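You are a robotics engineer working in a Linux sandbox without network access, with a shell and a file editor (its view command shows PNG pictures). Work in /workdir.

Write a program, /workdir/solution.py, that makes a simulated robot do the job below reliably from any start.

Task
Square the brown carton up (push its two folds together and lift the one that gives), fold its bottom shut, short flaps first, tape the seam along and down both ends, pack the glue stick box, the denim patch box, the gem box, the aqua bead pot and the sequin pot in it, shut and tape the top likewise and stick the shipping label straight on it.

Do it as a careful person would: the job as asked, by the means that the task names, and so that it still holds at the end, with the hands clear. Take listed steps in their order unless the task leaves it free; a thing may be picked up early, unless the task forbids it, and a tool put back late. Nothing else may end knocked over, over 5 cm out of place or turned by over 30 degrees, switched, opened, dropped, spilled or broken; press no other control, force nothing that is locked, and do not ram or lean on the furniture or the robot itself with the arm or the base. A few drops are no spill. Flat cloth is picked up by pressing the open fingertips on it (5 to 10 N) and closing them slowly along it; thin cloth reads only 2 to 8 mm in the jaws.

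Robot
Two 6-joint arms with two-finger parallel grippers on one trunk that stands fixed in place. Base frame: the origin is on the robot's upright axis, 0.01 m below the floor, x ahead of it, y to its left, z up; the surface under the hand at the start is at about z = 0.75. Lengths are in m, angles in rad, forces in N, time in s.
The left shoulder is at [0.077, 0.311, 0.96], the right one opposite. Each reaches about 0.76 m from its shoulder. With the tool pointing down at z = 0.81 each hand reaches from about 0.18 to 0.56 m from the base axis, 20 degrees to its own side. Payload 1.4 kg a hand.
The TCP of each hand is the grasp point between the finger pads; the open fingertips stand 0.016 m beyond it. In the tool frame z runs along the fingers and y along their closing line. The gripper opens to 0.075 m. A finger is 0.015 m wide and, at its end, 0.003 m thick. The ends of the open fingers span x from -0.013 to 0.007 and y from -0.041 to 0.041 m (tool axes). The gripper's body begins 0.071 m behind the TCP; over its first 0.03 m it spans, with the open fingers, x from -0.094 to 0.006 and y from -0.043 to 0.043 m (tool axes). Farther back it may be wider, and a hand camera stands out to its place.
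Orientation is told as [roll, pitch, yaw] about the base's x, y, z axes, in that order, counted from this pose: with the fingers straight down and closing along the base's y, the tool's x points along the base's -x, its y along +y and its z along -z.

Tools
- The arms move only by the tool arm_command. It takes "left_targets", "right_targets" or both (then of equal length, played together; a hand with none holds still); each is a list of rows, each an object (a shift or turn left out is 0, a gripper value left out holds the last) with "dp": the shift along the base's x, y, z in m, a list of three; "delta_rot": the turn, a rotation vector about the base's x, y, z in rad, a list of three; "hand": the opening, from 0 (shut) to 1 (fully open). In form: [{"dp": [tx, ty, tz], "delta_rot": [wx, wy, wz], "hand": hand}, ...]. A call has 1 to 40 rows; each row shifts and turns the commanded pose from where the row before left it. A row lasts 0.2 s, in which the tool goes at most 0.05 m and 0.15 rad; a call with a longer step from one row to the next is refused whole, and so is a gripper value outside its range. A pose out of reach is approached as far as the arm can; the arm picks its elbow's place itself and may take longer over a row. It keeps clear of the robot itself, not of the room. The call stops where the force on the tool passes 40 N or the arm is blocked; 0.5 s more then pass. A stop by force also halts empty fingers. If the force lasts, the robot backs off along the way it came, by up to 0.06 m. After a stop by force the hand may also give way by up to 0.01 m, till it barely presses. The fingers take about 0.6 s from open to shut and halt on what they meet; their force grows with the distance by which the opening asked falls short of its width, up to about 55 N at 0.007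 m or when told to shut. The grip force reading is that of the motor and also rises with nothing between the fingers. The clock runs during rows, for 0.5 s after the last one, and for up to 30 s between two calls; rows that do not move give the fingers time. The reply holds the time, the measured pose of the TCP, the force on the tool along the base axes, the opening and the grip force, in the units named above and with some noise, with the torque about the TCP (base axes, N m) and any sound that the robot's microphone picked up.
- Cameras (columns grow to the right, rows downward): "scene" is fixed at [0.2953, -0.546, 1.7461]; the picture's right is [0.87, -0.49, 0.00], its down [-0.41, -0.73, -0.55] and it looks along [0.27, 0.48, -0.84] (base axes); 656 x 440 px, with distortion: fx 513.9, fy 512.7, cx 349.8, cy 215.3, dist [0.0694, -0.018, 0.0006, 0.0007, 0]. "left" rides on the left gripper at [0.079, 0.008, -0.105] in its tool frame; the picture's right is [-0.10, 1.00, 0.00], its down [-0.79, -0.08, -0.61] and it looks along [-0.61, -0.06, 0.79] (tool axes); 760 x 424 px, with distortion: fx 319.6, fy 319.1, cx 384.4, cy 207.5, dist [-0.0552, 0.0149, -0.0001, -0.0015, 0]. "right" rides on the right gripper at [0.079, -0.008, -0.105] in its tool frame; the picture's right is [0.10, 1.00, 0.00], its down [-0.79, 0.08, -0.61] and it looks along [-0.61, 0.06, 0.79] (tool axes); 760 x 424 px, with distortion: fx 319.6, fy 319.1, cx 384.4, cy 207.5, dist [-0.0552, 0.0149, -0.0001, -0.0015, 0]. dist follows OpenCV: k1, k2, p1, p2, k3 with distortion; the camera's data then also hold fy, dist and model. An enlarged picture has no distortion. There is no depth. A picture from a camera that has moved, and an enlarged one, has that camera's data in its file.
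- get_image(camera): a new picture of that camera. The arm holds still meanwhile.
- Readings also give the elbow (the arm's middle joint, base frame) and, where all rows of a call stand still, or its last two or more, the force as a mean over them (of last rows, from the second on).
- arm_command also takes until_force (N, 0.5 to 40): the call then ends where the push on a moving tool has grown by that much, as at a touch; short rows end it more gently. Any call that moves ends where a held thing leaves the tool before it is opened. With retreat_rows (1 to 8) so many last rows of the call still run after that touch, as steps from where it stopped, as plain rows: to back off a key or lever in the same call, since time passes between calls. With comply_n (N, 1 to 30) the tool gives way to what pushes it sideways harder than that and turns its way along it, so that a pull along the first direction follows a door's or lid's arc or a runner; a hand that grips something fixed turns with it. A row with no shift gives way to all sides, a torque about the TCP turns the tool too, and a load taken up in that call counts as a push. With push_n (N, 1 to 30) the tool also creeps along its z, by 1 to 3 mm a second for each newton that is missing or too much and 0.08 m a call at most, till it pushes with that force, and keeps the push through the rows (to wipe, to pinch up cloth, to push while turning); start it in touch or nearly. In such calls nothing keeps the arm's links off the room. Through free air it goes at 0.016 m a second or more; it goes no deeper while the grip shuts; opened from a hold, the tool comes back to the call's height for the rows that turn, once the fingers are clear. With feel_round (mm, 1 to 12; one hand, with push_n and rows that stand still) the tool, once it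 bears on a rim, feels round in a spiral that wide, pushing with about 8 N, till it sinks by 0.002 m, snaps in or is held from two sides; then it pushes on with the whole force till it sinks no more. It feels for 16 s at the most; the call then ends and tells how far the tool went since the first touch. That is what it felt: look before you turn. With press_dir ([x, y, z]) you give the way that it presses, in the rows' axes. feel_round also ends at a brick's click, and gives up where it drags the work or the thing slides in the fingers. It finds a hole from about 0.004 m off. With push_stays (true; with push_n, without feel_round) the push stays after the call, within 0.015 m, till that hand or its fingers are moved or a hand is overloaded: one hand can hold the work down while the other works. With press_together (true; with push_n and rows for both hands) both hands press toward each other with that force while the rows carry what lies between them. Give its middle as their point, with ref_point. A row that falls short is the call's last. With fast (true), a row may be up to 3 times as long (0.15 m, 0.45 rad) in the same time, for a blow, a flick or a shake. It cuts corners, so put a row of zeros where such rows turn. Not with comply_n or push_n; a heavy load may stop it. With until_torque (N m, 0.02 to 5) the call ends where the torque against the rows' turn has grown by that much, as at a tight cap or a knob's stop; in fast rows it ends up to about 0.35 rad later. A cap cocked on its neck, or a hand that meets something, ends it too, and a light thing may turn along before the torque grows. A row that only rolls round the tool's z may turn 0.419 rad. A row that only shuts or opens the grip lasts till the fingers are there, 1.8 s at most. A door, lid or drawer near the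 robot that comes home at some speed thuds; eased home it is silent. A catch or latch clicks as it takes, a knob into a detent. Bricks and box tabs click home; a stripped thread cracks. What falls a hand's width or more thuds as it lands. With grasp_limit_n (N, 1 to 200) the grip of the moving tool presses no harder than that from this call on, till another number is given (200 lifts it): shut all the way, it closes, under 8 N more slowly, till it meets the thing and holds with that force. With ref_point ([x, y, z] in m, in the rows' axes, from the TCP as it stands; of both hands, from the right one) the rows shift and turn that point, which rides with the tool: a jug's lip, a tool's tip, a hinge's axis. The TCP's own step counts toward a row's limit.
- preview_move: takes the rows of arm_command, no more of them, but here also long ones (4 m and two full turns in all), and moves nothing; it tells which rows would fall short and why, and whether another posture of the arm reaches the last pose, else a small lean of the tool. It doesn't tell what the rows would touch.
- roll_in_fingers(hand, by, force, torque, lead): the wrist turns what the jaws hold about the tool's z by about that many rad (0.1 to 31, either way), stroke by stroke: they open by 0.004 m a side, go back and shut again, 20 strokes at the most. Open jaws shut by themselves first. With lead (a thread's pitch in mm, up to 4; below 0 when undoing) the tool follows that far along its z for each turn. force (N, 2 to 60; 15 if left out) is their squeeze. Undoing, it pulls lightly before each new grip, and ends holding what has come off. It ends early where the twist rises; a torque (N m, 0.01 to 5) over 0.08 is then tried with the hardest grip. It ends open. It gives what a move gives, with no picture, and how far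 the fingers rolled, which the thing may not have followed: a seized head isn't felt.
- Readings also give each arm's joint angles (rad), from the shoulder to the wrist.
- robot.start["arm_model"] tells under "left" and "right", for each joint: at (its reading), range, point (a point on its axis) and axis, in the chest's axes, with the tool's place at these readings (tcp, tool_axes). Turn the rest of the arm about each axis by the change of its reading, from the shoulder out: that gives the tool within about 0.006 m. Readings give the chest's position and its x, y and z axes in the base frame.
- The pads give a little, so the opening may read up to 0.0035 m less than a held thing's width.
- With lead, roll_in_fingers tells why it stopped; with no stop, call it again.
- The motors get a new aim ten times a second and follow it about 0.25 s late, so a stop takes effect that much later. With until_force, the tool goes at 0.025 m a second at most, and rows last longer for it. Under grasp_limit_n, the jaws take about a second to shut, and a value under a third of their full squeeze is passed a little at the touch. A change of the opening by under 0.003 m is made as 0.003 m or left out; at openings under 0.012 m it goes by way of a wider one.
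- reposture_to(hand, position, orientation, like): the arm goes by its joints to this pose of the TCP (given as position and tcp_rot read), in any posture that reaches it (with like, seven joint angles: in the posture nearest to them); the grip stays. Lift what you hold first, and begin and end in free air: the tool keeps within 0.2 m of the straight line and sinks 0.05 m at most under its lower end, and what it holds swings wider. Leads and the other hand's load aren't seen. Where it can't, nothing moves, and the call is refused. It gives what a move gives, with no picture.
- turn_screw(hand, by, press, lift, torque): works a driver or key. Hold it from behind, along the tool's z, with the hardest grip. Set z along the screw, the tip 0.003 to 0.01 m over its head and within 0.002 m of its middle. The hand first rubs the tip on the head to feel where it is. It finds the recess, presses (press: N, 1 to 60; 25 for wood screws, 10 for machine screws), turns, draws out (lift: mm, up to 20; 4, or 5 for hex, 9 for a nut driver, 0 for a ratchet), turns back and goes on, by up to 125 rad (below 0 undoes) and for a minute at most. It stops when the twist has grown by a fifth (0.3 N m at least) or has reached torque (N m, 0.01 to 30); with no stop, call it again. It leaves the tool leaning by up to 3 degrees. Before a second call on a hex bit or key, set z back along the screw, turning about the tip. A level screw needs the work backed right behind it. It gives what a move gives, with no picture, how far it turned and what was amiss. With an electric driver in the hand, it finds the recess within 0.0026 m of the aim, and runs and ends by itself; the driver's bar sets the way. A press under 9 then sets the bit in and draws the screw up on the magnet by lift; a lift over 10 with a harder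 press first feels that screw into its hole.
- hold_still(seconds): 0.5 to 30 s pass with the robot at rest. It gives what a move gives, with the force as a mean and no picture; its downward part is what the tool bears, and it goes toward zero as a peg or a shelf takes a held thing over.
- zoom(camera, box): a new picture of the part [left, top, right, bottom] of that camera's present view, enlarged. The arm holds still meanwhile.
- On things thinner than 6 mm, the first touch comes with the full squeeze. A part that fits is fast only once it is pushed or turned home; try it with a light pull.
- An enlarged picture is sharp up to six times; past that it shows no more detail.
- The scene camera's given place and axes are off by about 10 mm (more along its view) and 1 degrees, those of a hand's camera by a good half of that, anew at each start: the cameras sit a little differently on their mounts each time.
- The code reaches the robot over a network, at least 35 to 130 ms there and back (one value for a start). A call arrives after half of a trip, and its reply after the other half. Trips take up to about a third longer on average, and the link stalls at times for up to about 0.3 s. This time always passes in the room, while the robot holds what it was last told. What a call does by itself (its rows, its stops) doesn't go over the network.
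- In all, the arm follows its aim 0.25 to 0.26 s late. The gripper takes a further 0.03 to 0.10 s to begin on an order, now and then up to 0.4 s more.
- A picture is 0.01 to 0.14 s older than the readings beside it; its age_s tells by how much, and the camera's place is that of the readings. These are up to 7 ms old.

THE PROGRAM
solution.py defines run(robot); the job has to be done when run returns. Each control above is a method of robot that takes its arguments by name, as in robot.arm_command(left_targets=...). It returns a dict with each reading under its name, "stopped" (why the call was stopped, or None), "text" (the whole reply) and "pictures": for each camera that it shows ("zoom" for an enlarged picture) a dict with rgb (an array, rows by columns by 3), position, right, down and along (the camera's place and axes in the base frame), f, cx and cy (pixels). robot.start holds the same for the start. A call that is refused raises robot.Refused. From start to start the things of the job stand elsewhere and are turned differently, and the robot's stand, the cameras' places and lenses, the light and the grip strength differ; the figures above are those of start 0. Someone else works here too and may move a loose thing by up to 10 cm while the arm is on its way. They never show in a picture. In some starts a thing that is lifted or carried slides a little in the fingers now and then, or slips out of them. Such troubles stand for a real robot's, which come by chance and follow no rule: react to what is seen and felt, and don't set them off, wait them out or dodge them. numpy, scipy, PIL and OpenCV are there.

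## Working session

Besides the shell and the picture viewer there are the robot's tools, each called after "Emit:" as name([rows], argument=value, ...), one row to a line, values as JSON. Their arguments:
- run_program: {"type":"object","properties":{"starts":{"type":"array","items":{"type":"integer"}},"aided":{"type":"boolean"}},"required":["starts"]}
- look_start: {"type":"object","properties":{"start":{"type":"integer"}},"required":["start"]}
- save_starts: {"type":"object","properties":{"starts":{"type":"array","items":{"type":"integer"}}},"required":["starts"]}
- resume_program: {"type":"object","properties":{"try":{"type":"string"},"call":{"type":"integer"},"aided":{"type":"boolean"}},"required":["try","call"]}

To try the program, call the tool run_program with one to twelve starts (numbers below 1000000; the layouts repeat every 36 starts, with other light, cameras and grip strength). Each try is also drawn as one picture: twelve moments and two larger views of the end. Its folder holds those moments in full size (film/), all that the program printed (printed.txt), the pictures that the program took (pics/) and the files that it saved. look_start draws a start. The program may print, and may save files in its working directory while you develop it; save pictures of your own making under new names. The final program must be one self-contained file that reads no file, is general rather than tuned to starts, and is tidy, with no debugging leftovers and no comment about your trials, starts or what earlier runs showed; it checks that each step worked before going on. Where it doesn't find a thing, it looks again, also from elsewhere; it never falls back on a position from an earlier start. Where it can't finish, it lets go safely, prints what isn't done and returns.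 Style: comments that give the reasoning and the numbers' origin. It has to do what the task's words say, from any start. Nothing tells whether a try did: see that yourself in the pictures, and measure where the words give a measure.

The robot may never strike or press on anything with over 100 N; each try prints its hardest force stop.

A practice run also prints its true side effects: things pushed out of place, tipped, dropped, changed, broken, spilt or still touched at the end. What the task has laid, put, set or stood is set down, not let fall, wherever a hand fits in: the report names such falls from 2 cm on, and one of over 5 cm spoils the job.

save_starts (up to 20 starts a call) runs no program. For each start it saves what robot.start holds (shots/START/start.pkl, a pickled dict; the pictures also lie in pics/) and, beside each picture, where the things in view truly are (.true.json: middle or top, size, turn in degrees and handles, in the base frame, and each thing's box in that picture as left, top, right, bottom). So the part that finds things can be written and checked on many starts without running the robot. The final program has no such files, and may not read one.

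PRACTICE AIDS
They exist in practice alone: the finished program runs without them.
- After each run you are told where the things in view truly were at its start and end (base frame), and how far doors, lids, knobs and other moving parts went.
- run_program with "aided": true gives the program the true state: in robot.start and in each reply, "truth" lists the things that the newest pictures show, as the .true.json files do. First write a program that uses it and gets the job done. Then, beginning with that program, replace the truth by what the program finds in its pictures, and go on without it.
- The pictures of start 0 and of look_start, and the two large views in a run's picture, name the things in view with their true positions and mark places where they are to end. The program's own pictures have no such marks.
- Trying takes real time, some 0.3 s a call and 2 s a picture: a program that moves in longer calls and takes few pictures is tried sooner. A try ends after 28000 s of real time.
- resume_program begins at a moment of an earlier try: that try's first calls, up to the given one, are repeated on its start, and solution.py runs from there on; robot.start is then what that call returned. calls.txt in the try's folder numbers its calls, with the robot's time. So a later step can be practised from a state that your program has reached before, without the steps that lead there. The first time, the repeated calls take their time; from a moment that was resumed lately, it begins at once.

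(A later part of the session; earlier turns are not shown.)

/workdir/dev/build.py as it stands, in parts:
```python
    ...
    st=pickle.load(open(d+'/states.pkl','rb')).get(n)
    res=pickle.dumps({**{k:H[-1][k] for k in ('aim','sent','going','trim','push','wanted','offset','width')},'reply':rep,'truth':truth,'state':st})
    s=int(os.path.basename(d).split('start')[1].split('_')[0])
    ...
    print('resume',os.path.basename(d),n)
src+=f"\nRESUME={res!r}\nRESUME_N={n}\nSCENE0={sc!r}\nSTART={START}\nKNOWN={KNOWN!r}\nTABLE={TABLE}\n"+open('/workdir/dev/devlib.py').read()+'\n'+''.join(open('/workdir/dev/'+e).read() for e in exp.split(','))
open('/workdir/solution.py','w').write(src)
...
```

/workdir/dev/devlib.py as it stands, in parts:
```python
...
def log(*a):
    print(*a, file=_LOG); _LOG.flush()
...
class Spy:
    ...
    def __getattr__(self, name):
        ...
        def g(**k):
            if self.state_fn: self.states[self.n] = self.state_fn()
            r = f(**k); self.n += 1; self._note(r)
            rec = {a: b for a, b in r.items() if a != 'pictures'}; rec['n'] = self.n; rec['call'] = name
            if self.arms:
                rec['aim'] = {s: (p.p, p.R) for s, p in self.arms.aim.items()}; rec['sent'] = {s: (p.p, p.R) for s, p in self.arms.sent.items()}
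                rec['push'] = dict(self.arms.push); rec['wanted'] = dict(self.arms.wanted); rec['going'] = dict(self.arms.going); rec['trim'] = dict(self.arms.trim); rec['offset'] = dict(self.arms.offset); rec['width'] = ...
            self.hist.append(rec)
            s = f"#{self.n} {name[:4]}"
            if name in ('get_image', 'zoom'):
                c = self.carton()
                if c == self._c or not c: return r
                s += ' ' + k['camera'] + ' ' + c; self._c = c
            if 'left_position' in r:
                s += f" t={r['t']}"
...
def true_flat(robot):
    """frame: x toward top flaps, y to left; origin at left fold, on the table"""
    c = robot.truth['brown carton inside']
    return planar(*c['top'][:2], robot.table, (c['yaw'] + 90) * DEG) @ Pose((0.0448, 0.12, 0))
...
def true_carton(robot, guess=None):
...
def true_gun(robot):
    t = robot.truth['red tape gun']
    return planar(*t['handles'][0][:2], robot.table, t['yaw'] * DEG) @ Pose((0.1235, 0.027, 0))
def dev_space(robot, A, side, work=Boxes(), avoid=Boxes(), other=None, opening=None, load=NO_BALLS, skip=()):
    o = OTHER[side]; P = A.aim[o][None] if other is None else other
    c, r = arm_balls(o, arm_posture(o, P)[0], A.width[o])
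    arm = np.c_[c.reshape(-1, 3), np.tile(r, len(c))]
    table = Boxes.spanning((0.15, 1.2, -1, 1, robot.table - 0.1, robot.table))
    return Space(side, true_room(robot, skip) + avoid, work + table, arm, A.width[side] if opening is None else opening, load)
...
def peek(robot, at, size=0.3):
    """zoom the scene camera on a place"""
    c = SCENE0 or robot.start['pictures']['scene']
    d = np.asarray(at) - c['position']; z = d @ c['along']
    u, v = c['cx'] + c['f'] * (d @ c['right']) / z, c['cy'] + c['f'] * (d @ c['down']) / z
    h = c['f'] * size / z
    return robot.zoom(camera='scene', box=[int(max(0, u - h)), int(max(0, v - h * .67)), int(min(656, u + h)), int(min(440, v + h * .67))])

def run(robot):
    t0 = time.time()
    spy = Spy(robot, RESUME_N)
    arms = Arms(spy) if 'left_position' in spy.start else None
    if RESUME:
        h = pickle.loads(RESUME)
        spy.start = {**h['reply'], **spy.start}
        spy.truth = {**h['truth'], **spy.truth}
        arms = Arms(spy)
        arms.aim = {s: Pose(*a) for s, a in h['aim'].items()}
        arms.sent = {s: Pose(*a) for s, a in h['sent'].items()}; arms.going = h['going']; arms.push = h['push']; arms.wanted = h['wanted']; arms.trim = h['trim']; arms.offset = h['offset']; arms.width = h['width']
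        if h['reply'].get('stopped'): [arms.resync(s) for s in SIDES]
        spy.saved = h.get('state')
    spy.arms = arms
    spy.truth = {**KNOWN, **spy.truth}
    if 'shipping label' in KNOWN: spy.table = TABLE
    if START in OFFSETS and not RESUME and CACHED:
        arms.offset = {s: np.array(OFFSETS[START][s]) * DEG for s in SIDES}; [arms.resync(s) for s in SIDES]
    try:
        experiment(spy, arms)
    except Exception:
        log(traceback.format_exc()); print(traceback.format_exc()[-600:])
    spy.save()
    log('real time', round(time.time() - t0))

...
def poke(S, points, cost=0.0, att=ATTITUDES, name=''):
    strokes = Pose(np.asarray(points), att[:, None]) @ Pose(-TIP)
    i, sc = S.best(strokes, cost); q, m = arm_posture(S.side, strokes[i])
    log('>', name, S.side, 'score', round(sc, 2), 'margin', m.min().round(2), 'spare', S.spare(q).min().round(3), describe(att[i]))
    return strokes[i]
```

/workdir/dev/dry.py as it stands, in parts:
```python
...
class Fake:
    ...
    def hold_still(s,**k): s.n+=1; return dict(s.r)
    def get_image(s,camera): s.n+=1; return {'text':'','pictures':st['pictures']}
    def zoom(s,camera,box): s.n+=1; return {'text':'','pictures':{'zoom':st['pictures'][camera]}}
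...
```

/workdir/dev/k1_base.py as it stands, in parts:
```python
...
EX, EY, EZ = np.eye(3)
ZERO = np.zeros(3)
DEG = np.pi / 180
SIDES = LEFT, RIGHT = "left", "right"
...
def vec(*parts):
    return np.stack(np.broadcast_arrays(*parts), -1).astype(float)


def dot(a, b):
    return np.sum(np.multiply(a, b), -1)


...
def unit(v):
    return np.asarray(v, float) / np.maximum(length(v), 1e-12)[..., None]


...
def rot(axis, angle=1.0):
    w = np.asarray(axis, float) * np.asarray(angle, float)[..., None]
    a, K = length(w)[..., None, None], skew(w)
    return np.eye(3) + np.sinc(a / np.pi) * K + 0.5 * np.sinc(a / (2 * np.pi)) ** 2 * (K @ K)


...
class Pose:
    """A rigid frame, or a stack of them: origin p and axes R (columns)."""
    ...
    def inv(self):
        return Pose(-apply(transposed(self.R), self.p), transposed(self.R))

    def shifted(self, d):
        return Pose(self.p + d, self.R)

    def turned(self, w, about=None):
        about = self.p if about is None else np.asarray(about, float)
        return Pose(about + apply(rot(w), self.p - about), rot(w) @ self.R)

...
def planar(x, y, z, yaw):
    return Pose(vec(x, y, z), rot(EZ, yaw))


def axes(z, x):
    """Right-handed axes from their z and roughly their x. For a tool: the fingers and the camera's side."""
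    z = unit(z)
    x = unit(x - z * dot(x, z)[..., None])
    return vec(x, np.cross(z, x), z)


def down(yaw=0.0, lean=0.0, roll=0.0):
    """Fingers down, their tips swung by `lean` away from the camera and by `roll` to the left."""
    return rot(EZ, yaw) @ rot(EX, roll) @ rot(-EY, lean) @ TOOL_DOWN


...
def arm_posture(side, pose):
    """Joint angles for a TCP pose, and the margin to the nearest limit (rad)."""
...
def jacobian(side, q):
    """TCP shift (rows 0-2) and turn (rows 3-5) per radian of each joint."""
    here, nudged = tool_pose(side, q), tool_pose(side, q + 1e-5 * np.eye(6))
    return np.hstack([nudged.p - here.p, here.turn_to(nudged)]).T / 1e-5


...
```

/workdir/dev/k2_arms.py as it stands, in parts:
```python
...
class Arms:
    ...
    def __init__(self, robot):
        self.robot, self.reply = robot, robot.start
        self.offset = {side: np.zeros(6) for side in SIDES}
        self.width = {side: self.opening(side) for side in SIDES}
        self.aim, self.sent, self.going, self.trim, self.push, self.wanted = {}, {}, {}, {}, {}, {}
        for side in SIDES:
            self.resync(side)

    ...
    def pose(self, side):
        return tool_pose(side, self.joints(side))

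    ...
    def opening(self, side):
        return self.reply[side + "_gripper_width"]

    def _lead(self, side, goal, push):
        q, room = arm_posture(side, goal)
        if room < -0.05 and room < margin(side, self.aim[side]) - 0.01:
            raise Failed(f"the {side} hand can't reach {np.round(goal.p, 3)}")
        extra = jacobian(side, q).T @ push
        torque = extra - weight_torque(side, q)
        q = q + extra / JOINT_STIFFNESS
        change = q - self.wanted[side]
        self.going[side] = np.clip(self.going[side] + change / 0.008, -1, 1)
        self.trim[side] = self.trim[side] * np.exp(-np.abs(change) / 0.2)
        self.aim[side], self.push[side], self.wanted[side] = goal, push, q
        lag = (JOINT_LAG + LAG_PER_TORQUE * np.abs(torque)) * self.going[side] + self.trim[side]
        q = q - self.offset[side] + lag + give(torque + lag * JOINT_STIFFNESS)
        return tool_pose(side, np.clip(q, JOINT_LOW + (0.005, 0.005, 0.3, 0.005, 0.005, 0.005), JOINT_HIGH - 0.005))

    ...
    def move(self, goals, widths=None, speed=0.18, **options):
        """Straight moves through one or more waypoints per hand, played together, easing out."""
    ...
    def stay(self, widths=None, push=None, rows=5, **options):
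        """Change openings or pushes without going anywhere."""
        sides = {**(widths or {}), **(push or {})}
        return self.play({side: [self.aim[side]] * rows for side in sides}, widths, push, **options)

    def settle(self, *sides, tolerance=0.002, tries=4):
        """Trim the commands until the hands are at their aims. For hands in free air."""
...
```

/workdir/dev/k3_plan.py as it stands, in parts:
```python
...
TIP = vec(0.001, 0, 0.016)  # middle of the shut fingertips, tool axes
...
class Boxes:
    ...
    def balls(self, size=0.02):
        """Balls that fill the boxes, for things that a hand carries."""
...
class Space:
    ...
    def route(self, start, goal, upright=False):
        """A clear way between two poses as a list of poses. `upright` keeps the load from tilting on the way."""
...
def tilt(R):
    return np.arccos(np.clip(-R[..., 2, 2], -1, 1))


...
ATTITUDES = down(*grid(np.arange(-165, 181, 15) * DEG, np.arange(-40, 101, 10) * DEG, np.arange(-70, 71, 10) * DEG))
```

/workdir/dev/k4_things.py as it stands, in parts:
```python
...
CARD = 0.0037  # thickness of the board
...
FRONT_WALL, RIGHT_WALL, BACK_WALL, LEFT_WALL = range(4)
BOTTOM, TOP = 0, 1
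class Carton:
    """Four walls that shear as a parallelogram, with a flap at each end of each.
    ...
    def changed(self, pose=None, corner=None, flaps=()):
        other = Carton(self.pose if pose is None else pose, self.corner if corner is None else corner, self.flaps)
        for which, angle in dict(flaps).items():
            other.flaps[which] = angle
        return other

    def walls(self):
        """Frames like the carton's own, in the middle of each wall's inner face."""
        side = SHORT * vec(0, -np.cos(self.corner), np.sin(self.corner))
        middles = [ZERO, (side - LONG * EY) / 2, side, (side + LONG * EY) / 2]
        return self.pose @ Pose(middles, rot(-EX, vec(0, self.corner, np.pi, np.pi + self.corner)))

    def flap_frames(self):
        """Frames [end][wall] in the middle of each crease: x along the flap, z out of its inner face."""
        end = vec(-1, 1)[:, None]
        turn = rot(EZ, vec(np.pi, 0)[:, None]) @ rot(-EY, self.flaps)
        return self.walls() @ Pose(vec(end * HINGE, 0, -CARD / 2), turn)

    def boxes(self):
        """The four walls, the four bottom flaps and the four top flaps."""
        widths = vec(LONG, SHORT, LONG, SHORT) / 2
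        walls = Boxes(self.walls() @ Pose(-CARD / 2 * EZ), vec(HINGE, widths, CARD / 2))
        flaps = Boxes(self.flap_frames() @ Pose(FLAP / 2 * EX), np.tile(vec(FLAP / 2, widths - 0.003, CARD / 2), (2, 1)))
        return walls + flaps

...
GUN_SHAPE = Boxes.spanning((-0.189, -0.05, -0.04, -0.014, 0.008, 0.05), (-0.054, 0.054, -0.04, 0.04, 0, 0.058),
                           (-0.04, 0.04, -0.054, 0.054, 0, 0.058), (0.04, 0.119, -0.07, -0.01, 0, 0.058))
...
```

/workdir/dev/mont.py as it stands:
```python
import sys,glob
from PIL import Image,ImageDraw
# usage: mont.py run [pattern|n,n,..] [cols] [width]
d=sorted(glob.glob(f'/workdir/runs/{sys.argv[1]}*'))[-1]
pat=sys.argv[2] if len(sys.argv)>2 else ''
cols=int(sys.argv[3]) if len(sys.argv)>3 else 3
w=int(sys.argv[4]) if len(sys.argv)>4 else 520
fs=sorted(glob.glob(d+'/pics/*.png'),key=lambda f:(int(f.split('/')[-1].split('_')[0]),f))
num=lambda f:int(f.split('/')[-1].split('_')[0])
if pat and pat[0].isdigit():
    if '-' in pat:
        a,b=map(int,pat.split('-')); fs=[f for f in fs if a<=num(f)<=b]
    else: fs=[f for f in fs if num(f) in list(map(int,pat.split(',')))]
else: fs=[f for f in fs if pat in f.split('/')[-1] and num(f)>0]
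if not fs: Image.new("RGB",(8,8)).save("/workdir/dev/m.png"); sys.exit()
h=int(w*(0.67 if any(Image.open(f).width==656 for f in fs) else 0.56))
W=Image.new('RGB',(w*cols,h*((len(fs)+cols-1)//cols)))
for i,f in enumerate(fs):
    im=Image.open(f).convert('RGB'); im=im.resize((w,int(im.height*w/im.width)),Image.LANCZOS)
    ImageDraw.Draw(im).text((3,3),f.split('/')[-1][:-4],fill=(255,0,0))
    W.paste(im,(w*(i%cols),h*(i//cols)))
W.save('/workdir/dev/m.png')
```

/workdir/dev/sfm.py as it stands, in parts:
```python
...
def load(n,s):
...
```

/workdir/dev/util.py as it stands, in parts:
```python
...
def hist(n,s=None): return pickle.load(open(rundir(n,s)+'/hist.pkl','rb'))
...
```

```bash
cd /workdir && cat > dev/e4.py <<'EOF'
def experiment(robot, A):
    L,R=SIDES
    C=true_flat(robot)
    def F(*f): return C.R@vec(*f)
    def sp(side,**k): return dev_space(robot,A,side,**k)
    RR=A.aim[R].R
    def at(a,r=0.155): a=a*DEG; return Pose(C@vec(0,-0.24-r*np.cos(a)-0.006*np.sin(a),r*np.sin(a)+0.004-0.004*np.cos(a)),RR)@Pose(-TIP)
    for top,wait in ((138,30),):
        w=80
        A.move({R:[at(w-12)]+[at(a) for a in np.linspace(w,top,6)]},speed=0.1)
        if wait: robot.hold_still(seconds=wait)
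        A.move({R:[at(a,0.16) for a in np.linspace(top,70,5)]+[at(60,0.2)]},speed=0.1)
    A.move({L:A.aim[L].shifted(F(0,0.02,0.06))},push={L:ZERO})
    K=true_carton(robot,Carton(C@Pose((0,-0.12,CARD)),90*DEG))
    if 'DRY' in globals(): K.corner=90*DEG
    # fold right bottom flap
    def arc(K,end,wall,angs,r=0.06,y=0.0):
        return np.array([K.changed(flaps={(end,wall):a*DEG}).flap_frames()[end,wall]@(r,y,-0.004) for a in angs])
    pts=arc(K,BOTTOM,RIGHT_WALL,(-15,0,30,60,90,110,130))
    others=K.boxes()[np.arange(12)!=5]
    f=poke(sp(R,work=others),pts,(1-dot(ATTITUDES[...,2],unit(F(1,0.6,-0.6))))*10,name='fold')
    h=poke(sp(L,work=K.boxes(),opening=0.07,other=f),K.walls()[2]@np.array([(0,-0.07,-0.04),(0,-0.07,-0.004)]),(ATTITUDES[:,2,1]/0.05)**2+tilt(ATTITUDES)**2,name='hold')
    A.move({L:sp(L,avoid=K.boxes()).route(A.aim[L],h[0])},{L:0.07})
    A.move({L:h[1]},speed=0.06); A.stay(push={L:-12*EZ})
    A.move({R:sp(R,avoid=K.boxes()).route(A.aim[R],f[0])})
    for n,wait in ((5,0),(5,20),(7,0),(7,20)):
        A.move({R:list(f[1:n])},speed=0.08)
        if wait: robot.hold_still(seconds=wait)
        if wait: peek(robot,C@(0,-0.2,0.05),0.35)
        A.move({R:list(f[n-2::-1])},speed=0.1)
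    peek(robot,C@(0,-0.2,0.05),0.35)
EOF
dev/B e4.py 28 025 26
```

```text
resume 025_start28 26
> fold right score 3.15 margin 0.14 spare -0.01 z[ 0.82  0.33 -0.47] cam[-0.46  0.87 -0.17]
> hold left score 0.12 margin 0.26 spare 0.029 z[ 0.17 -0.3  -0.94] cam[-0.47  0.81 -0.34]
dry calls 21 worst margin (np.float64(0.112), 8, 'right', array([ 0.36 , -0.157,  0.868]))
```

Emit:
resume_program(try="025_start28", call=26, aided=true)

```text
start 28: the program ran to its end; ended at 202 s after 21 calls; force stops 0; side effects: order carton back is still touched; picture: runs/026_start28/film.png
truly, at the start (base frame, m): brown carton middle [0.493, 0.022, 0.75], turned -91.0 degrees; glue stick box middle [0.617, 0.331, 0.768], turned -80.0 degrees; brown carton inside top [0.449, 0.023, 0.836], turned -91.0 degrees; denim patch box middle [0.538, 0.317, 0.767], turned -80.0 degrees; gem box middle [0.458, 0.303, 0.769], turned -80.0 degrees; aqua bead pot middle [0.373, 0.334, 0.775], turned -80.0 degrees; sequin pot middle [0.389, 0.245, 0.775], turned -80.0 degrees; shipping label middle [0.673, -0.267, 0.823], turned -87.0 degrees; brown carton back bottom flap middle [0.396, -0.145, 0.76], turned to 0.0 degrees (shut 90.0, open 0.0); brown carton front bottom flap middle [0.4, 0.024, 0.75], turned to 0.0 degrees (shut 90.0, open 0.0); brown carton right bottom flap middle [0.399, -0.181, 0.753], turned to -0.0 degrees (shut 90.0, open 0.0); brown carton left bottom flap middle [0.404, 0.059, 0.757], turned to 0.0 degrees (shut 90.0, open 0.0); brown carton back wall middle [0.49, -0.147, 0.76], turned to 178.0 degrees (shut 90.0, open 0.0); brown carton right wall middle [0.489, -0.183, 0.753], turned to 2.0 degrees (shut 90.0, open 0.0); brown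 carton left wall middle [0.494, 0.057, 0.757], turned to 2.0 degrees (shut 90.0, open 0.0); brown carton back top flap middle [0.583, -0.15, 0.76], turned to 0.0 degrees (shut 90.0, open 0.0)
truly, at the end (base frame, m): brown carton middle [0.532, 0.055, 0.751], turned -73.0 degrees; brown carton inside top [0.488, 0.041, 0.837], turned -73.0 degrees; denim patch box middle [0.539, 0.325, 0.767], turned -82.0 degrees; gem box middle [0.458, 0.304, 0.769], turned -80.0 degrees; aqua bead pot middle [0.373, 0.335, 0.775], turned -80.0 degrees; sequin pot middle [0.389, 0.246, 0.775], turned -80.0 degrees; shipping label middle [0.673, -0.267, 0.823], turned -87.0 degrees; brown carton back wall middle [0.529, 0.05, 0.925], turned to 91.4 degrees (shut 90.0, open 0.0); brown carton back bottom flap middle [0.44, 0.022, 0.922], turned to 0.0 degrees (shut 90.0, open 0.0); brown carton left wall middle [0.494, 0.169, 0.838], turned to 88.6 degrees (shut 90.0, open 0.0); brown carton back top flap middle [0.619, 0.078, 0.927], turned to 0.0 degrees (shut 90.0, open 0.0); brown carton right bottom flap middle [0.481, -0.064, 0.836], turned to 35.0 degrees (shut 90.0, open 0.0); brown carton left bottom flap middle [0.409, 0.142, 0.836], turned to -0.0 degrees (shut 90.0, open 0.0); brown carton front bottom flap middle [0.443, 0.027, 0.75], turned to 1.6 degrees (shut 90.0, open 0.0); brown carton right wall middle [0.567, -0.063, 0.838], turned to 88.6 degrees (shut 90.0, open 0.0); brown carton front top flap middle [0.622, 0.083, 0.754], turned to 0.4 degrees (shut 90.0, open 0.0)
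truly, parts that move: brown carton back bottom flap turns from 90 (shut) to 0 (open) degrees: 0 at the start, 0 to 0 on the way, 0 at the end; brown carton front bottom flap turns from 90 (shut) to 0 (open) degrees: 0 at the start, 0 to 1.7 on the way, 1.6 at the end; brown carton right bottom flap turns from 90 (shut) to 0 (open) degrees: -0 at the start, -0 to 67.1 on the way, 35 at the end; brown carton left bottom flap turns from 90 (shut) to 0 (open) degrees: 0 at the start, 0 to 0 on the way, -0 at the end; brown carton back wall turns from 90 (shut) to 0 (open) degrees: 178 at the start, 45 to 178 on the way, 91.4 at the end; brown carton right wall turns from 90 (shut) to 0 (open) degrees: 2 at the start, 2 to 135 on the way, 88.6 at the end; brown carton left wall turns from 90 (shut) to 0 (open) degrees: 2 at the start, 2 to 135 on the way, 88.6 at the end; brown carton back top flap turns from 90 (shut) to 0 (open) degrees: 0 at the start, 0 to 0 on the way, 0 at the end
```

```bash
cd /workdir && dev/L "" 3 500 | sed -E 's/ r\[[^]]*\]//g; s/ w[0-9.]+//g'
```

```text
runs/026_start28
#27 arm_ t=92.8 | R[0.48  0.004 0.88 ] e[ -1 -15   6] F[-12 -14   0] C[0.486, 0.027, 0.755] y-96 t3 W=135.0
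#28 hold t=123.4 | L[0.497 0.164 0.756] e[0 3 1] F[-9 -4 10] | R[0.48  0.004 0.88 ] e[ -1 -15   6] F[-12 -13   0]
#29 arm_ t=126.8 | R[ 0.457 -0.196  0.936] e[-1  0 -3] F[9 4 2] C[0.486, 0.024, 0.75] y-96 t0 W=93.9
#30 arm_ t=128.4 | L[0.501 0.183 0.814] e[ 2  2 -1] F[-1 -1 -4]
> fold right score 2.18 margin 0.15 spare -0.007 z[ 0.83  0.28 -0.49] cam[-0.36  0.93 -0.09]
> hold left score 0.12 margin 0.35 spare 0.029 z[ 0.3  -0.17 -0.94] cam[-0.81  0.47 -0.34]
#31 arm_ t=133.6 | L[0.489 0.105 0.973] e[-1 -3 -3] F[13 -4  5]
#32 arm_ t=135.2 | L[0.488 0.106 0.936] e[-2 -2 -4] F[14 -4  3]
#33 arm_ t=136.8 | L[0.489 0.107 0.935] e[-2 -2 -6] F[-4  3 10] C[0.486, 0.024, 0.75] y-96 t0 W=94.0
#34 arm_ t=141.0 | R[ 0.352 -0.107  0.841] e[-4 -3 -5] F[-3 -4  5]
#35 arm_ t=143.4 | R[ 0.399 -0.057  0.807] e[-18 -26 -34] F[-10  -6   2] C[0.496, 0.035, 0.75] y-93 t0 rb=48 W=92.8
#36 arm_ t=145.4 | R[ 0.355 -0.107  0.848] e[ 0 -2  2] F[ 2  5 -5] C[0.496, 0.035, 0.75] y-93 t0 rb=21 W=92.3
#37 arm_ t=147.8 | R[ 0.4   -0.041  0.817] e[-17 -10 -23] F[-10  -5   5] C[0.496, 0.035, 0.75] y-93 t0 rb=57 W=92.2
#38 hold t=168.4 | L[0.493 0.11  0.935] e[ 2  2 -5] F[-1  3 11] | R[ 0.401 -0.04   0.818] e[-16  -8 -23] F[-9 -4  4] C[0.496, 0.035, 0.75] y-93 t0 rb=58 W=92.1
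#40 arm_ t=170.4 | R[ 0.356 -0.106  0.847] e[ 0 -2  2] F[ 3  4 -6] C[0.496, 0.035, 0.75] y-93 t0 rb=33 W=92.0
#41 arm_ t=173.3 | R[ 0.438 -0.055  0.818] e[-17  -8 -23] F[-10  -4   2] C[0.51, 0.042, 0.75] y-86 t1 rb=67 W=90.2
#42 arm_ t=175.7 | R[ 0.356 -0.106  0.847] e[ 1 -2  2] F[ 3  4 -5] C[0.51, 0.042, 0.75] y-86 t1 rb=35 W=90.2
#43 arm_ t=178.5 | R[ 0.44  -0.031  0.843] e[-15  16   2] F[-11   0   5] C[0.532, 0.055, 0.751] y-73 t2 rb=52 W=88.5
#44 hold t=199.0 | L[0.505 0.106 0.936] e[14 -2 -4] F[-1  2  9] | R[ 0.441 -0.032  0.843] e[-14  15   2] F[-10  -1   5] C[0.533, 0.055, 0.751] y-73 t2 rb=52 W=88.6
#46 arm_ t=201.5 | R[ 0.356 -0.105  0.847] e[1 0 1] F[ 3  3 -4] C[0.532, 0.055, 0.751] y-73 t2 rb=35 W=88.6
real time 190
```

View /workdir/dev/m.png

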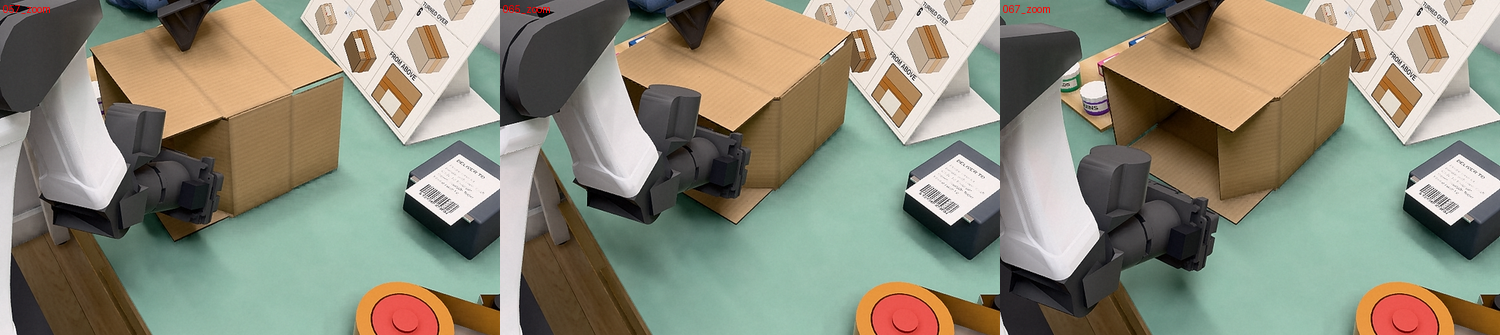

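```bash
cd /workdir
ls runs/008_start28/pics | grep png | tr '\n' ' '; python3 dev/mont.py 008_start28 zoom 3 520
```

```text
000_left.png 000_right.png 000_scene.png 007_left.png 011_left.png 013_left.png 021_zoom.png 025_zoom.png 030_zoom.png 034_zoom.png 036_zoom.png 
```

View /workdir/dev/m.png

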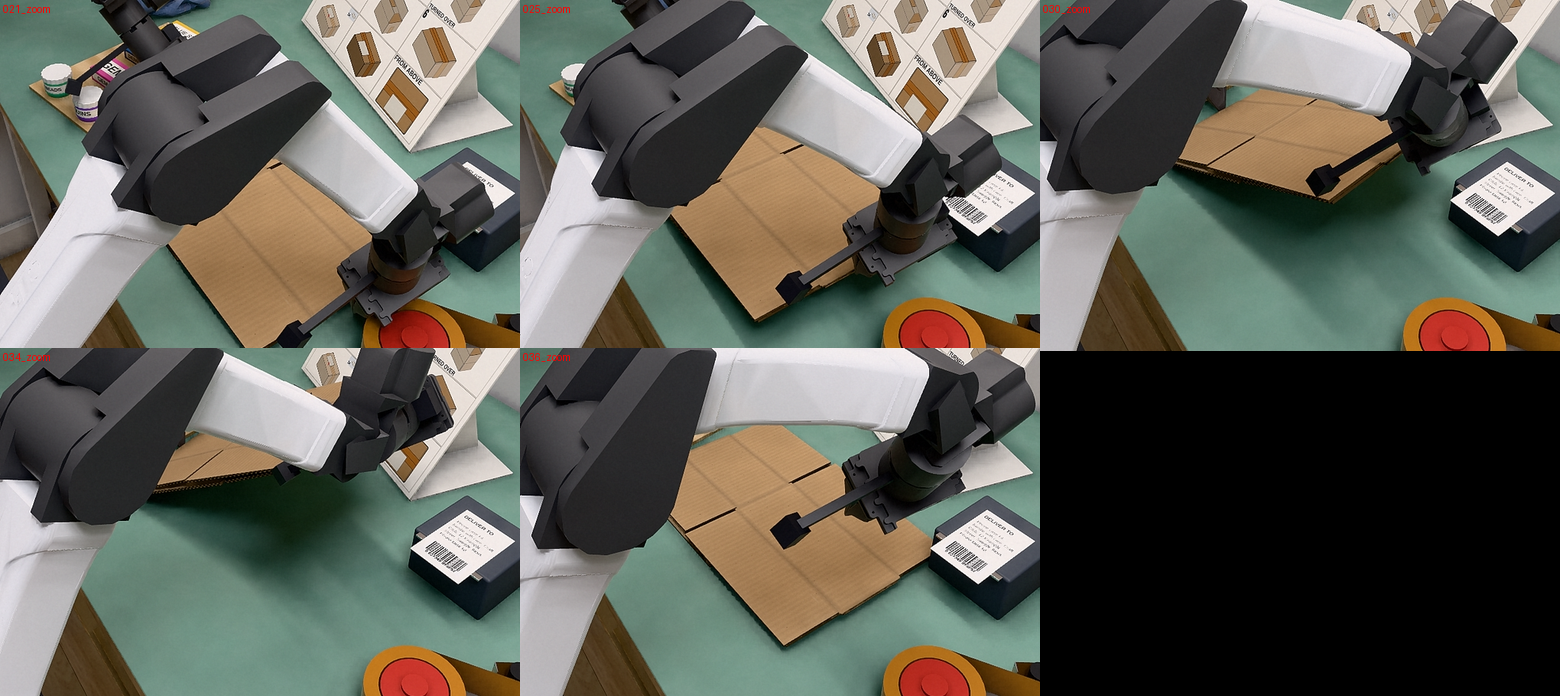

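```bash
cd /workdir && python3 - <<'EOF'
import pickle
H=pickle.load(open('runs/019_start28/hist.pkl','rb'))
for h in H:
    for t in h.get('truth') or []:
        if 'gun' in t['name']: g=t
print(g)
EOF
cat > dev/e5.py <<'EOF'
def gunlog(robot,A,side,held):
    t=robot.truth['red tape gun']; G=A.pose(side)@held
    log('   gun',('red tape gun' in robot.seen),'centre in gun frame',G.inv()@t['centre'],'handle',G.inv()@t['handles'][0],'tilt',t['tilt'],[n for n in robot.seen if 'tape' in n and 'gun' not in n])
def experiment(robot, A):
    L,R=SIDES
    C=true_flat(robot); K=true_carton(robot); G=true_gun(robot)
    def sp(side,**k): return dev_space(robot,A,side,**k)
    grip=Pose((-0.09,-0.027,0.024),down(0,25*DEG)); held=grip.inv()
    g=G@grip
    A.move({R:sp(R,avoid=K.boxes(),opening=0.05).route(A.aim[R],g@Pose(-0.07*EZ))},{R:0.05}); A.settle(R)
    robot.get_image(camera=R)
    A.move({R:g},speed=0.06); A.settle(R)
    gunlog(robot,A,R,held)
    A.stay({R:0}); gunlog(robot,A,R,held)
    A.move({R:g.shifted(0.08*EZ)},speed=0.06); robot.hold_still(seconds=2)
    robot.get_image(camera=R); gunlog(robot,A,R,held)
    U=Pose((0.5,-0.22,robot.table+0.17),axes(-EX,-EZ))
    A.move({R:[g.shifted((0,0.03,0.2)).turned(-0.3*EY),U@grip]},speed=0.1)
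EOF
dev/B e5.py 28
```

```text
{'name': 'red tape gun', 'centre': [0.451, -0.377, 0.777], 'size': [0.307, 0.125, 0.058], 'yaw': 5.0, 'tilt': 0, 'foot_top_z': [0.748, 0.806], 'handles': [[0.359, -0.403, 0.777]]}
ove
    return self.play({side: p[leg].toward(p[leg + 1], share) for side, p in points.items()}, widths, **options)
           ~~~~~~~~~^^^^^^^^^^^^^^^^^^^^^^^^^^^^^^^^^^^^^^^^^^^^^^^^^^^^^^^^^^^^^^^^^^^^^^^^^^^^^^^^^^^^^^^^^^^
  File "solution.py", line 299, in play
    goal = {side: self._lead(side, path[min(i, len(path) - 1)], pushes[side][i])
                  ~~~~~~~~~~^^^^^^^^^^^^^^^^^^^^^^^^^^^^^^^^^^^^^^^^^^^^^^^^^^^^
  File "solution.py", line 272, in _lead
    raise Failed(f"the {side} hand can't reach {np.round(goal.p, 3)}")
Failed: the right hand can't reach [ 0.455 -0.238  0.999]

dry calls 15 worst margin (np.float64(0.349), 1, 'right', array([ 0.286, -0.085,  0.955]))
```

```bash
cd /workdir && python3 - <<'EOF'
s=open('dev/e5.py').read()
s=s[:s.index("    U=Pose")]+'''    ROLLER=vec(0.106,-0.057,0.029)
    def at(u,z,phi): return C@Pose((0,-u,0.013+0.0125+z),rot(-EX,phi*DEG)@axes(-EX,-EZ))@Pose(-ROLLER)@grip
    load=GUN_SHAPE.at(held).balls()
    A.move({R:sp(R,avoid=K.boxes(),load=load,skip=('red tape gun',)).route(A.aim[R],at(0.39,0.05,0))},speed=0.1); A.settle(R)
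    h=C@Pose((0,-0.15,0.07),down(-90*DEG,30*DEG))@Pose(-TIP)
    A.move({L:sp(L,work=K.boxes(),opening=0.07).route(A.aim[L],h)})
    robot.get_image(camera=R); gunlog(robot,A,R,held); robot.get_image(camera=L)
    peek(robot,C@(0,-0.39,0.1),0.2)
'''
open('dev/e5.py','w').write(s)
EOF
dev/B e5.py 28
```

```text
ove
    return self.play({side: p[leg].toward(p[leg + 1], share) for side, p in points.items()}, widths, **options)
           ~~~~~~~~~^^^^^^^^^^^^^^^^^^^^^^^^^^^^^^^^^^^^^^^^^^^^^^^^^^^^^^^^^^^^^^^^^^^^^^^^^^^^^^^^^^^^^^^^^^^
  File "solution.py", line 299, in play
    goal = {side: self._lead(side, path[min(i, len(path) - 1)], pushes[side][i])
                  ~~~~~~~~~~^^^^^^^^^^^^^^^^^^^^^^^^^^^^^^^^^^^^^^^^^^^^^^^^^^^^
  File "solution.py", line 272, in _lead
    raise Failed(f"the {side} hand can't reach {np.round(goal.p, 3)}")
Failed: the right hand can't reach [ 0.486 -0.314  0.996]

dry calls 15 worst margin (np.float64(0.349), 1, 'right', array([ 0.286, -0.085,  0.955]))
```

```bash
cd /workdir && cat dev/util.py | head -30; python3 dev/dry.py 28 2>&1 | head -3; cat > /tmp/t.py <<'EOF'
exec(''.join(open(f'/workdir/dev/{f}').read() for f in ('k1_base.py','k2_arms.py','k3_plan.py','k4_things.py')))
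grip=Pose((-0.09,-0.027,0.024),down(0,25*DEG))
G=planar(0.359,-0.403,0.748,5*DEG)@Pose((0.1235,0.027,0))
print(arm_posture(RIGHT,G@grip))
U=Pose((0.5,-0.22,0.748+0.17),axes(-EX,-EZ))
print(U.R,(U@grip).R,arm_posture(RIGHT,U@grip))
EOF
python3 /tmp/t.py
```

```text
import sys,glob,json,pickle,os
sys.path.insert(0,'/workdir/dev')
for _f in sorted(glob.glob('/workdir/dev/k[0-9]*.py')): exec(compile(open(_f).read(),_f,'exec'))
from PIL import Image
np.set_printoptions(precision=3,suppress=True,linewidth=200)
def loadpic(f):
    c=json.load(open(f[:-4]+'.json')); c={k:(np.array(v) if isinstance(v,list) else v) for k,v in c.items()}
    c['rgb']=np.array(Image.open(f).convert('RGB')); return c
def rundir(n,s=None):
    return sorted(glob.glob(f'/workdir/runs/{int(n):03d}_start'+('*' if s is None else str(s))))[0]
def hist(n,s=None): return pickle.load(open(rundir(n,s)+'/hist.pkl','rb'))
def save(im,f='/workdir/dev/m.png'): Image.fromarray(im).save(f)
ove
    return self.play({side: p[leg].toward(p[leg + 1], share) for side, p in points.items()}, widths, **options)
           ~~~~~~~~~^^^^^^^^^^^^^^^^^^^^^^^^^^^^^^^^^^^^^^^^^^^^^^^^^^^^^^^^^^^^^^^^^^^^^^^^^^^^^^^^^^^^^^^^^^^
(array([-0.32780224,  0.41585715,  2.26120668,  0.06120829,  1.39953841,
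       -0.37997466]), np.float64(0.7927933229065136))
[[ 0.  0. -1.]
 [ 0. -1. -0.]
 [-1.  0. -0.]] [[ 0.42261826  0.          0.90630779]
 [ 0.         -1.          0.        ]
 [ 0.90630779  0.         -0.42261826]] (array([ 0.40925867, -0.07118768,  2.52606792, -0.41383131,  1.93975722,
       -2.96029476]), np.float64(-0.9012947561420059))
```

```bash
cd /workdir && python3 - <<'EOF'
s=open('dev/e5.py').read()
s=s.replace("def at(u,z,phi): return C@Pose((0,-u,0.013+0.0125+z),rot(-EX,phi*DEG)@axes(-EX,-EZ))@Pose(-ROLLER)@grip","def at(x,z,phi): return C@Pose((x,-0.33,0.013+0.0125+z),rot(EY,phi*DEG)@axes(-EY,-EZ))@Pose(-ROLLER)@grip")
s=s.replace("at(0.39,0.05,0)","at(0.03,0.05,-30)")
s=s.replace("h=C@Pose((0,-0.15,0.07),down(-90*DEG,30*DEG))","h=C@Pose((-0.04,-0.22,0.05),down(-55*DEG,30*DEG))")
s=s.replace("(0,-0.39,0.1),0.2","(0,-0.33,0.1),0.2")
open('dev/e5.py','w').write(s)
EOF
dev/B e5.py 28
```

```text
dry calls 24 worst margin (np.float64(0.159), 21, 'left', array([0.263, 0.501, 1.006]))
```

Emit:
run_program(starts=[28], aided=true)

```text
start 28: the program ran to its end; ended at 27 s after 16 calls; force stops 0; side effects: order tape gun is still touched; picture: runs/027_start28/film.png
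truly, at the start (base frame, m): brown carton middle [0.493, 0.022, 0.75], turned -91.0 degrees; glue stick box middle [0.617, 0.331, 0.768], turned -80.0 degrees; brown carton inside top [0.449, 0.023, 0.836], turned -91.0 degrees; denim patch box middle [0.538, 0.317, 0.767], turned -80.0 degrees; gem box middle [0.458, 0.303, 0.769], turned -80.0 degrees; aqua bead pot middle [0.373, 0.334, 0.775], turned -80.0 degrees; sequin pot middle [0.389, 0.245, 0.775], turned -80.0 degrees; shipping label middle [0.673, -0.267, 0.823], turned -87.0 degrees; brown carton back bottom flap middle [0.396, -0.145, 0.76], turned to 0.0 degrees (shut 90.0, open 0.0); brown carton front bottom flap middle [0.4, 0.024, 0.75], turned to 0.0 degrees (shut 90.0, open 0.0); brown carton right bottom flap middle [0.399, -0.181, 0.753], turned to -0.0 degrees (shut 90.0, open 0.0); brown carton left bottom flap middle [0.404, 0.059, 0.757], turned to 0.0 degrees (shut 90.0, open 0.0); brown carton back wall middle [0.49, -0.147, 0.76], turned to 178.0 degrees (shut 90.0, open 0.0); brown carton right wall middle [0.489, -0.183, 0.753], turned to 2.0 degrees (shut 90.0, open 0.0); brown carton left wall middle [0.494, 0.057, 0.757], turned to 2.0 degrees (shut 90.0, open 0.0); brown carton back top flap middle [0.583, -0.15, 0.76], turned to 0.0 degrees (shut 90.0, open 0.0)
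truly, at the end (base frame, m): brown carton middle [0.493, 0.022, 0.75], turned -91.0 degrees; brown carton inside top [0.449, 0.023, 0.836], turned -91.0 degrees; aqua bead pot middle [0.373, 0.334, 0.775], turned -80.0 degrees; sequin pot middle [0.389, 0.245, 0.775], turned -80.0 degrees; shipping label middle [0.673, -0.267, 0.823], turned -87.0 degrees; red tape gun middle [0.488, -0.176, 0.977], turned 2.0 degrees; brown carton back wall middle [0.49, -0.147, 0.76], turned to 178.0 degrees (shut 90.0, open 0.0); brown carton back bottom flap middle [0.396, -0.145, 0.76], turned to 0.0 degrees (shut 90.0, open 0.0); brown carton front bottom flap middle [0.4, 0.024, 0.75], turned to 0.0 degrees (shut 90.0, open 0.0); brown carton right bottom flap middle [0.399, -0.181, 0.753], turned to -0.0 degrees (shut 90.0, open 0.0); brown carton right wall middle [0.489, -0.183, 0.753], turned to 2.0 degrees (shut 90.0, open 0.0); brown carton left bottom flap middle [0.404, 0.059, 0.757], turned to 0.0 degrees (shut 90.0, open 0.0); brown carton left wall middle [0.494, 0.057, 0.757], turned to 2.0 degrees (shut 90.0, open 0.0); brown carton back top flap middle [0.583, -0.15, 0.76], turned to 0.0 degrees (shut 90.0, open 0.0); brown carton front top flap middle [0.587, 0.02, 0.75], turned to 0.0 degrees (shut 90.0, open 0.0); brown carton right top flap middle [0.579, -0.185, 0.753], turned to -0.0 degrees (shut 90.0, open 0.0)
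truly, parts that move: brown carton back bottom flap turns from 90 (shut) to 0 (open) degrees: 0 at the start, 0 to 0 on the way, 0 at the end; brown carton front bottom flap turns from 90 (shut) to 0 (open) degrees: 0 at the start, 0 to 0 on the way, 0 at the end; brown carton right bottom flap turns from 90 (shut) to 0 (open) degrees: -0 at the start, -0 to -0 on the way, -0 at the end; brown carton left bottom flap turns from 90 (shut) to 0 (open) degrees: 0 at the start, 0 to 0 on the way, 0 at the end; brown carton back wall turns from 90 (shut) to 0 (open) degrees: 178 at the start, 178 to 178 on the way, 178 at the end; brown carton right wall turns from 90 (shut) to 0 (open) degrees: 2 at the start, 2 to 2 on the way, 2 at the end; brown carton left wall turns from 90 (shut) to 0 (open) degrees: 2 at the start, 2 to 2 on the way, 2 at the end; brown carton back top flap turns from 90 (shut) to 0 (open) degrees: 0 at the start, 0 to 0 on the way, 0 at the end
```

```bash
cd /workdir && dev/L "" 3 520
```

```text
runs/027_start28
#1 arm_ t=3.4 | R[ 0.361 -0.403  0.834] e[-2  0 -1] r[0 1 0] F[ 7 -1 -1] w50.2 C[0.493, 0.022, 0.75] y-91 t0 W=2.0
#2 arm_ t=4.4 | R[ 0.363 -0.403  0.835] e[ 0 -1 -1] r[0 0 0] F[ 7 -1 -2] w50.2
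#4 arm_ t=6.7 | R[ 0.39  -0.399  0.77 ] e[-3  1 -2] r[0 0 0] F[-7  1  2] w50.2
#5 arm_ t=7.6 | R[ 0.393 -0.4    0.772] e[0 0 0] r[0 0 0] F[-7  1  3] w50.2
   gun True centre in gun frame [-0.03  -0.009  0.029] handle [-0.124 -0.027  0.029] tilt 0 []
#6 arm_ t=9.6 | R[ 0.394 -0.402  0.772] e[ 2 -2  0] r[-1  0  0] F[-6  0  3] w21.8
   gun True centre in gun frame [-0.031 -0.005  0.029] handle [-0.125 -0.022  0.029] tilt 1 []
#7 arm_ t=11.8 | R[ 0.371 -0.397  0.836] e[-21   3 -16] r[ 0  5 -1] F[ -1  -1 -10] w21.8
#8 hold t=14.4 | L[0.23  0.513 1.014] e[0 0 0] r[0 0 0] F[0 0 0] w74.9 | R[ 0.37  -0.396  0.837] e[-22   4 -15] r[ 0  6 -1] F[ -1  -1 -10] w21.8
   gun True centre in gun frame [-0.033 -0.005  0.03 ] handle [-0.127 -0.023  0.03 ] tilt 5 []
#10 arm_ t=19.4 | R[ 0.445 -0.185  0.98 ] e[ -3  -3 -28] r[-5  6 -2] F[ 0 -2  0] w21.8
#11 arm_ t=20.6 | R[ 0.448 -0.182  0.997] e[ -1   0 -11] r[0 2 0] F[ 0 -1 -8] w21.8
#12 arm_ t=21.5 | R[ 0.448 -0.182  1.008] e[0 0 0] r[0 0 0] F[ 1 -1 -8] w21.8
#13 arm_ t=26.8 | L[ 0.445 -0.072  0.809] e[-3 -1 -3] r[0 0 0] F[-10   9   1] w74.9
   gun True centre in gun frame [-0.043 -0.009  0.017] handle [-0.136 -0.027  0.02 ] tilt 91 []
real time 43
```

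View /workdir/dev/m.png

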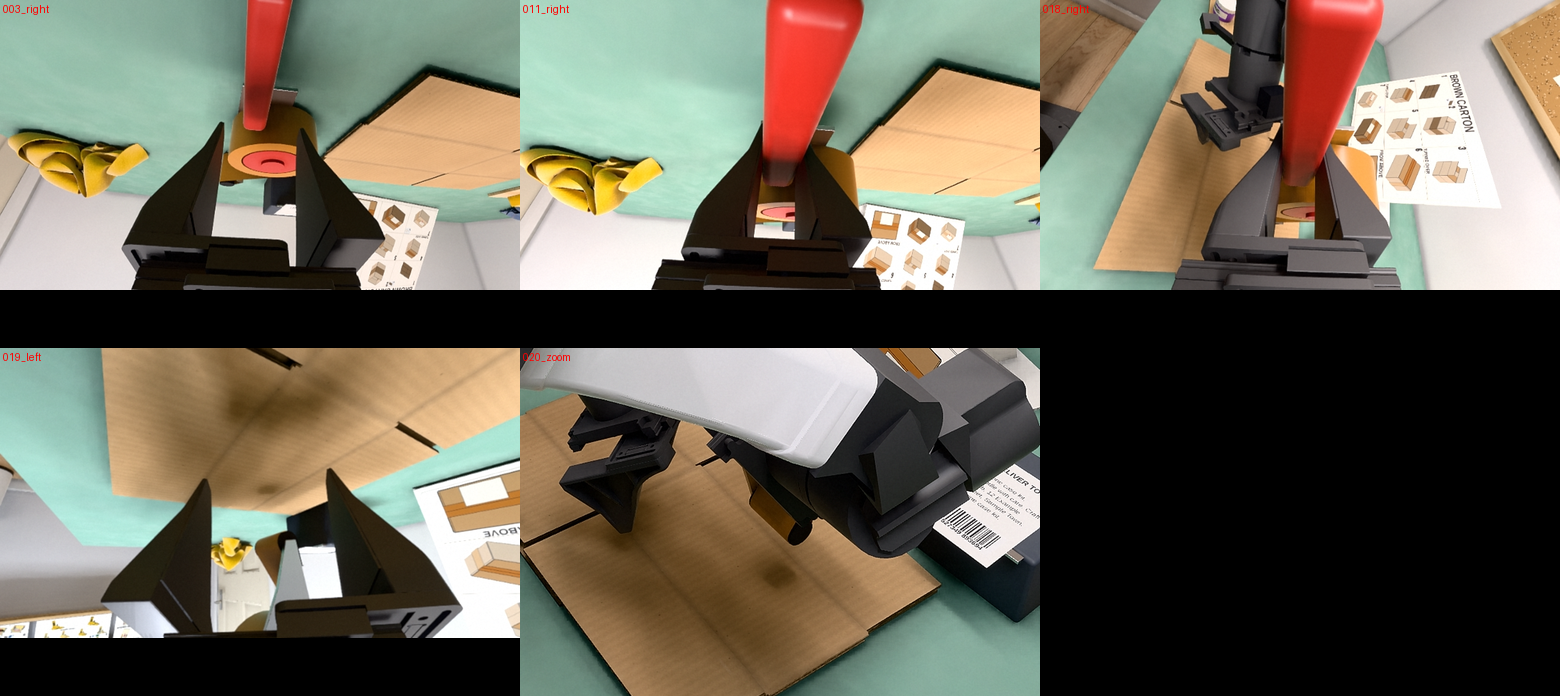

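```bash
cd /workdir && python3 - <<'EOF'
s=open('dev/k2_arms.py').read()
s=s.replace("""        self.width = {side: self.opening(side) for side in SIDES}
""","""        self.width = {side: self.opening(side) for side in SIDES}
        self.point = {side: TIP for side in SIDES}  # where the push acts, in tool axes
        self.burden = {side: (0.0, ZERO) for side in SIDES}  # weight held, and where it acts
""")
s=s.replace("""        extra = jacobian(side, q).T @ push
""","""        weight, centre = self.burden[side]
        twist = np.cross(goal.R @ self.point[side], push[:3]) + np.cross(goal.R @ centre, weight * EZ)
        extra = jacobian(side, q).T @ (push + np.r_[weight * EZ, twist])
""")
open('dev/k2_arms.py','w').write(s)
s=open('dev/devlib.py').read()
s=s.replace("rec['width'] = dict(self.arms.width)","rec['width'] = dict(self.arms.width); rec['point'] = dict(self.arms.point); rec['burden'] = dict(self.arms.burden)")
s=s.replace("arms.width = h['width']","arms.width = h['width']; arms.point = h.get('point', arms.point); arms.burden = h.get('burden', arms.burden)")
s+='''
CAM = {LEFT: (vec(0.079, 0.008, -0.105), axes(vec(-0.61, -0.06, 0.79), vec(-0.1, 1, 0))), RIGHT: (vec(0.079, -0.008, -0.105), axes(vec(-0.61, 0.06, 0.79), vec(0.1, 1, 0)))}
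def hand_peek(robot, A, side, at, size=0.08):
    d = (A.pose(side) @ Pose(*CAM[side])).inv() @ at
    u, v, h = 380 + 320 * d[0] / d[2], 212 + 320 * d[1] / d[2], 320 * size / abs(d[2])
    u, v = np.clip(u, 20, 740), np.clip(v, 20, 404)
    return robot.zoom(camera=side, box=[int(max(0, u - h)), int(max(0, v - h * .56)), int(min(760, u + h)), int(min(424, v + h * .56))])
'''
open('dev/devlib.py','w').write(s)
s=open('dev/build.py').read()
s=s.replace("'offset','width')}","'offset','width','point','burden') if k in H[-1]}")
open('dev/build.py','w').write(s)
s=open('dev/e5.py').read()
open('dev/e6.py','w').write(s[:s.index('def experiment')]+'''def experiment(robot, A):
    L,R=SIDES
    C=true_flat(robot); K=true_carton(robot)
    grip=Pose((-0.09,-0.027,0.024),down(0,25*DEG)); held=grip.inv()
    ROLLER=vec(0.106,-0.057,0.029)
    def at(x,z,phi): return C@Pose((x,-0.33,0.013+0.0125+z),rot(EY,phi*DEG)@axes(-EY,-EZ))@Pose(-ROLLER)@grip
    A.burden[R]=(3.7,held@(-0.01,-0.012,0.025)); A.point[R]=held@ROLLER; A.trim[R]*=0
    def look():
        p=A.pose(R)@held@ROLLER; hand_peek(robot,A,L,p+(0.02,0,0),0.09); log('   roller',C.inv()@p)
    h=C@Pose((0.09,-0.19,0.05),down(-110*DEG,10*DEG))@Pose(-TIP)
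    A.move({L:[A.aim[L].shifted(0.05*EY),h.shifted(0.02*EY),h]})
    A.move({L:h.shifted(-0.037*EZ),R:at(0.08,0.02,-20)},speed=0.08)
    A.stay(push={L:-10*EZ},rows=2); gunlog(robot,A,R,held)
    look()
    A.move({R:at(0.08,-0.005,-20)},speed=0.03,push={R:-5*EZ}); gunlog(robot,A,R,held)
    look()
    A.move({R:at(0.03,-0.005,-20)},speed=0.04)
    look()
    A.move({R:at(-0.03,-0.005,0)},speed=0.04); gunlog(robot,A,R,held)
    look()
    for phi in (30,50,70):
        A.move({R:[at(-0.03,-0.005,phi-10),at(-0.03,-0.005,phi)]},speed=0.06)
        look()
    gunlog(robot,A,R,held)
    A.move({R:at(-0.05,0.04,70)},speed=0.04,push={R:ZERO})
    look()
''')
EOF
dev/B e6.py 28 027 16
```

```text
resume 027_start28 16
move
    return self.play({side: p[leg].toward(p[leg + 1], share) for side, p in points.items()}, widths, **options)
           ~~~~~~~~~^^^^^^^^^^^^^^^^^^^^^^^^^^^^^^^^^^^^^^^^^^^^^^^^^^^^^^^^^^^^^^^^^^^^^^^^^^^^^^^^^^^^^^^^^^^
  File "solution.py", line 303, in play
    goal = {side: self._lead(side, path[min(i, len(path) - 1)], pushes[side][i])
                  ~~~~~~~~~~^^^^^^^^^^^^^^^^^^^^^^^^^^^^^^^^^^^^^^^^^^^^^^^^^^^^
  File "solution.py", line 274, in _lead
    raise Failed(f"the {side} hand can't reach {np.round(goal.p, 3)}")
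Failed: the left hand can't reach [ 0.518 -0.025  0.813]

dry calls 0 worst margin (9,)
```

```bash
cd /workdir && sed -i "s/print(traceback.format_exc()\[-600:\])/print([l.strip()[:150] for l in traceback.format_exc().split('\\\\n') if l.strip() and '^^' not in l and 'File' not in l][2:][-4:])/" dev/devlib.py && sed -i 's/h=C@Pose((0.09,-0.19,0.05),down(-110\*DEG,10\*DEG))/h=C@Pose((0.07,-0.19,0.05),down(-100*DEG,20*DEG,8*DEG))/' dev/e6.py && dev/B e6.py 28 027 16
```

```text
resume 027_start28 16
['return self.play({side: p[leg].toward(p[leg + 1], share) for side, p in points.items()}, widths, **options)', 'goal = {side: self._lead(side, path[min(i, len(path) - 1)], pushes[side][i])', 'raise Failed(f"the {side} hand can\'t reach {np.round(goal.p, 3)}")', "Failed: the left hand can't reach [ 0.542 -0.024  0.813]"]
dry calls 0 worst margin (9,)
```

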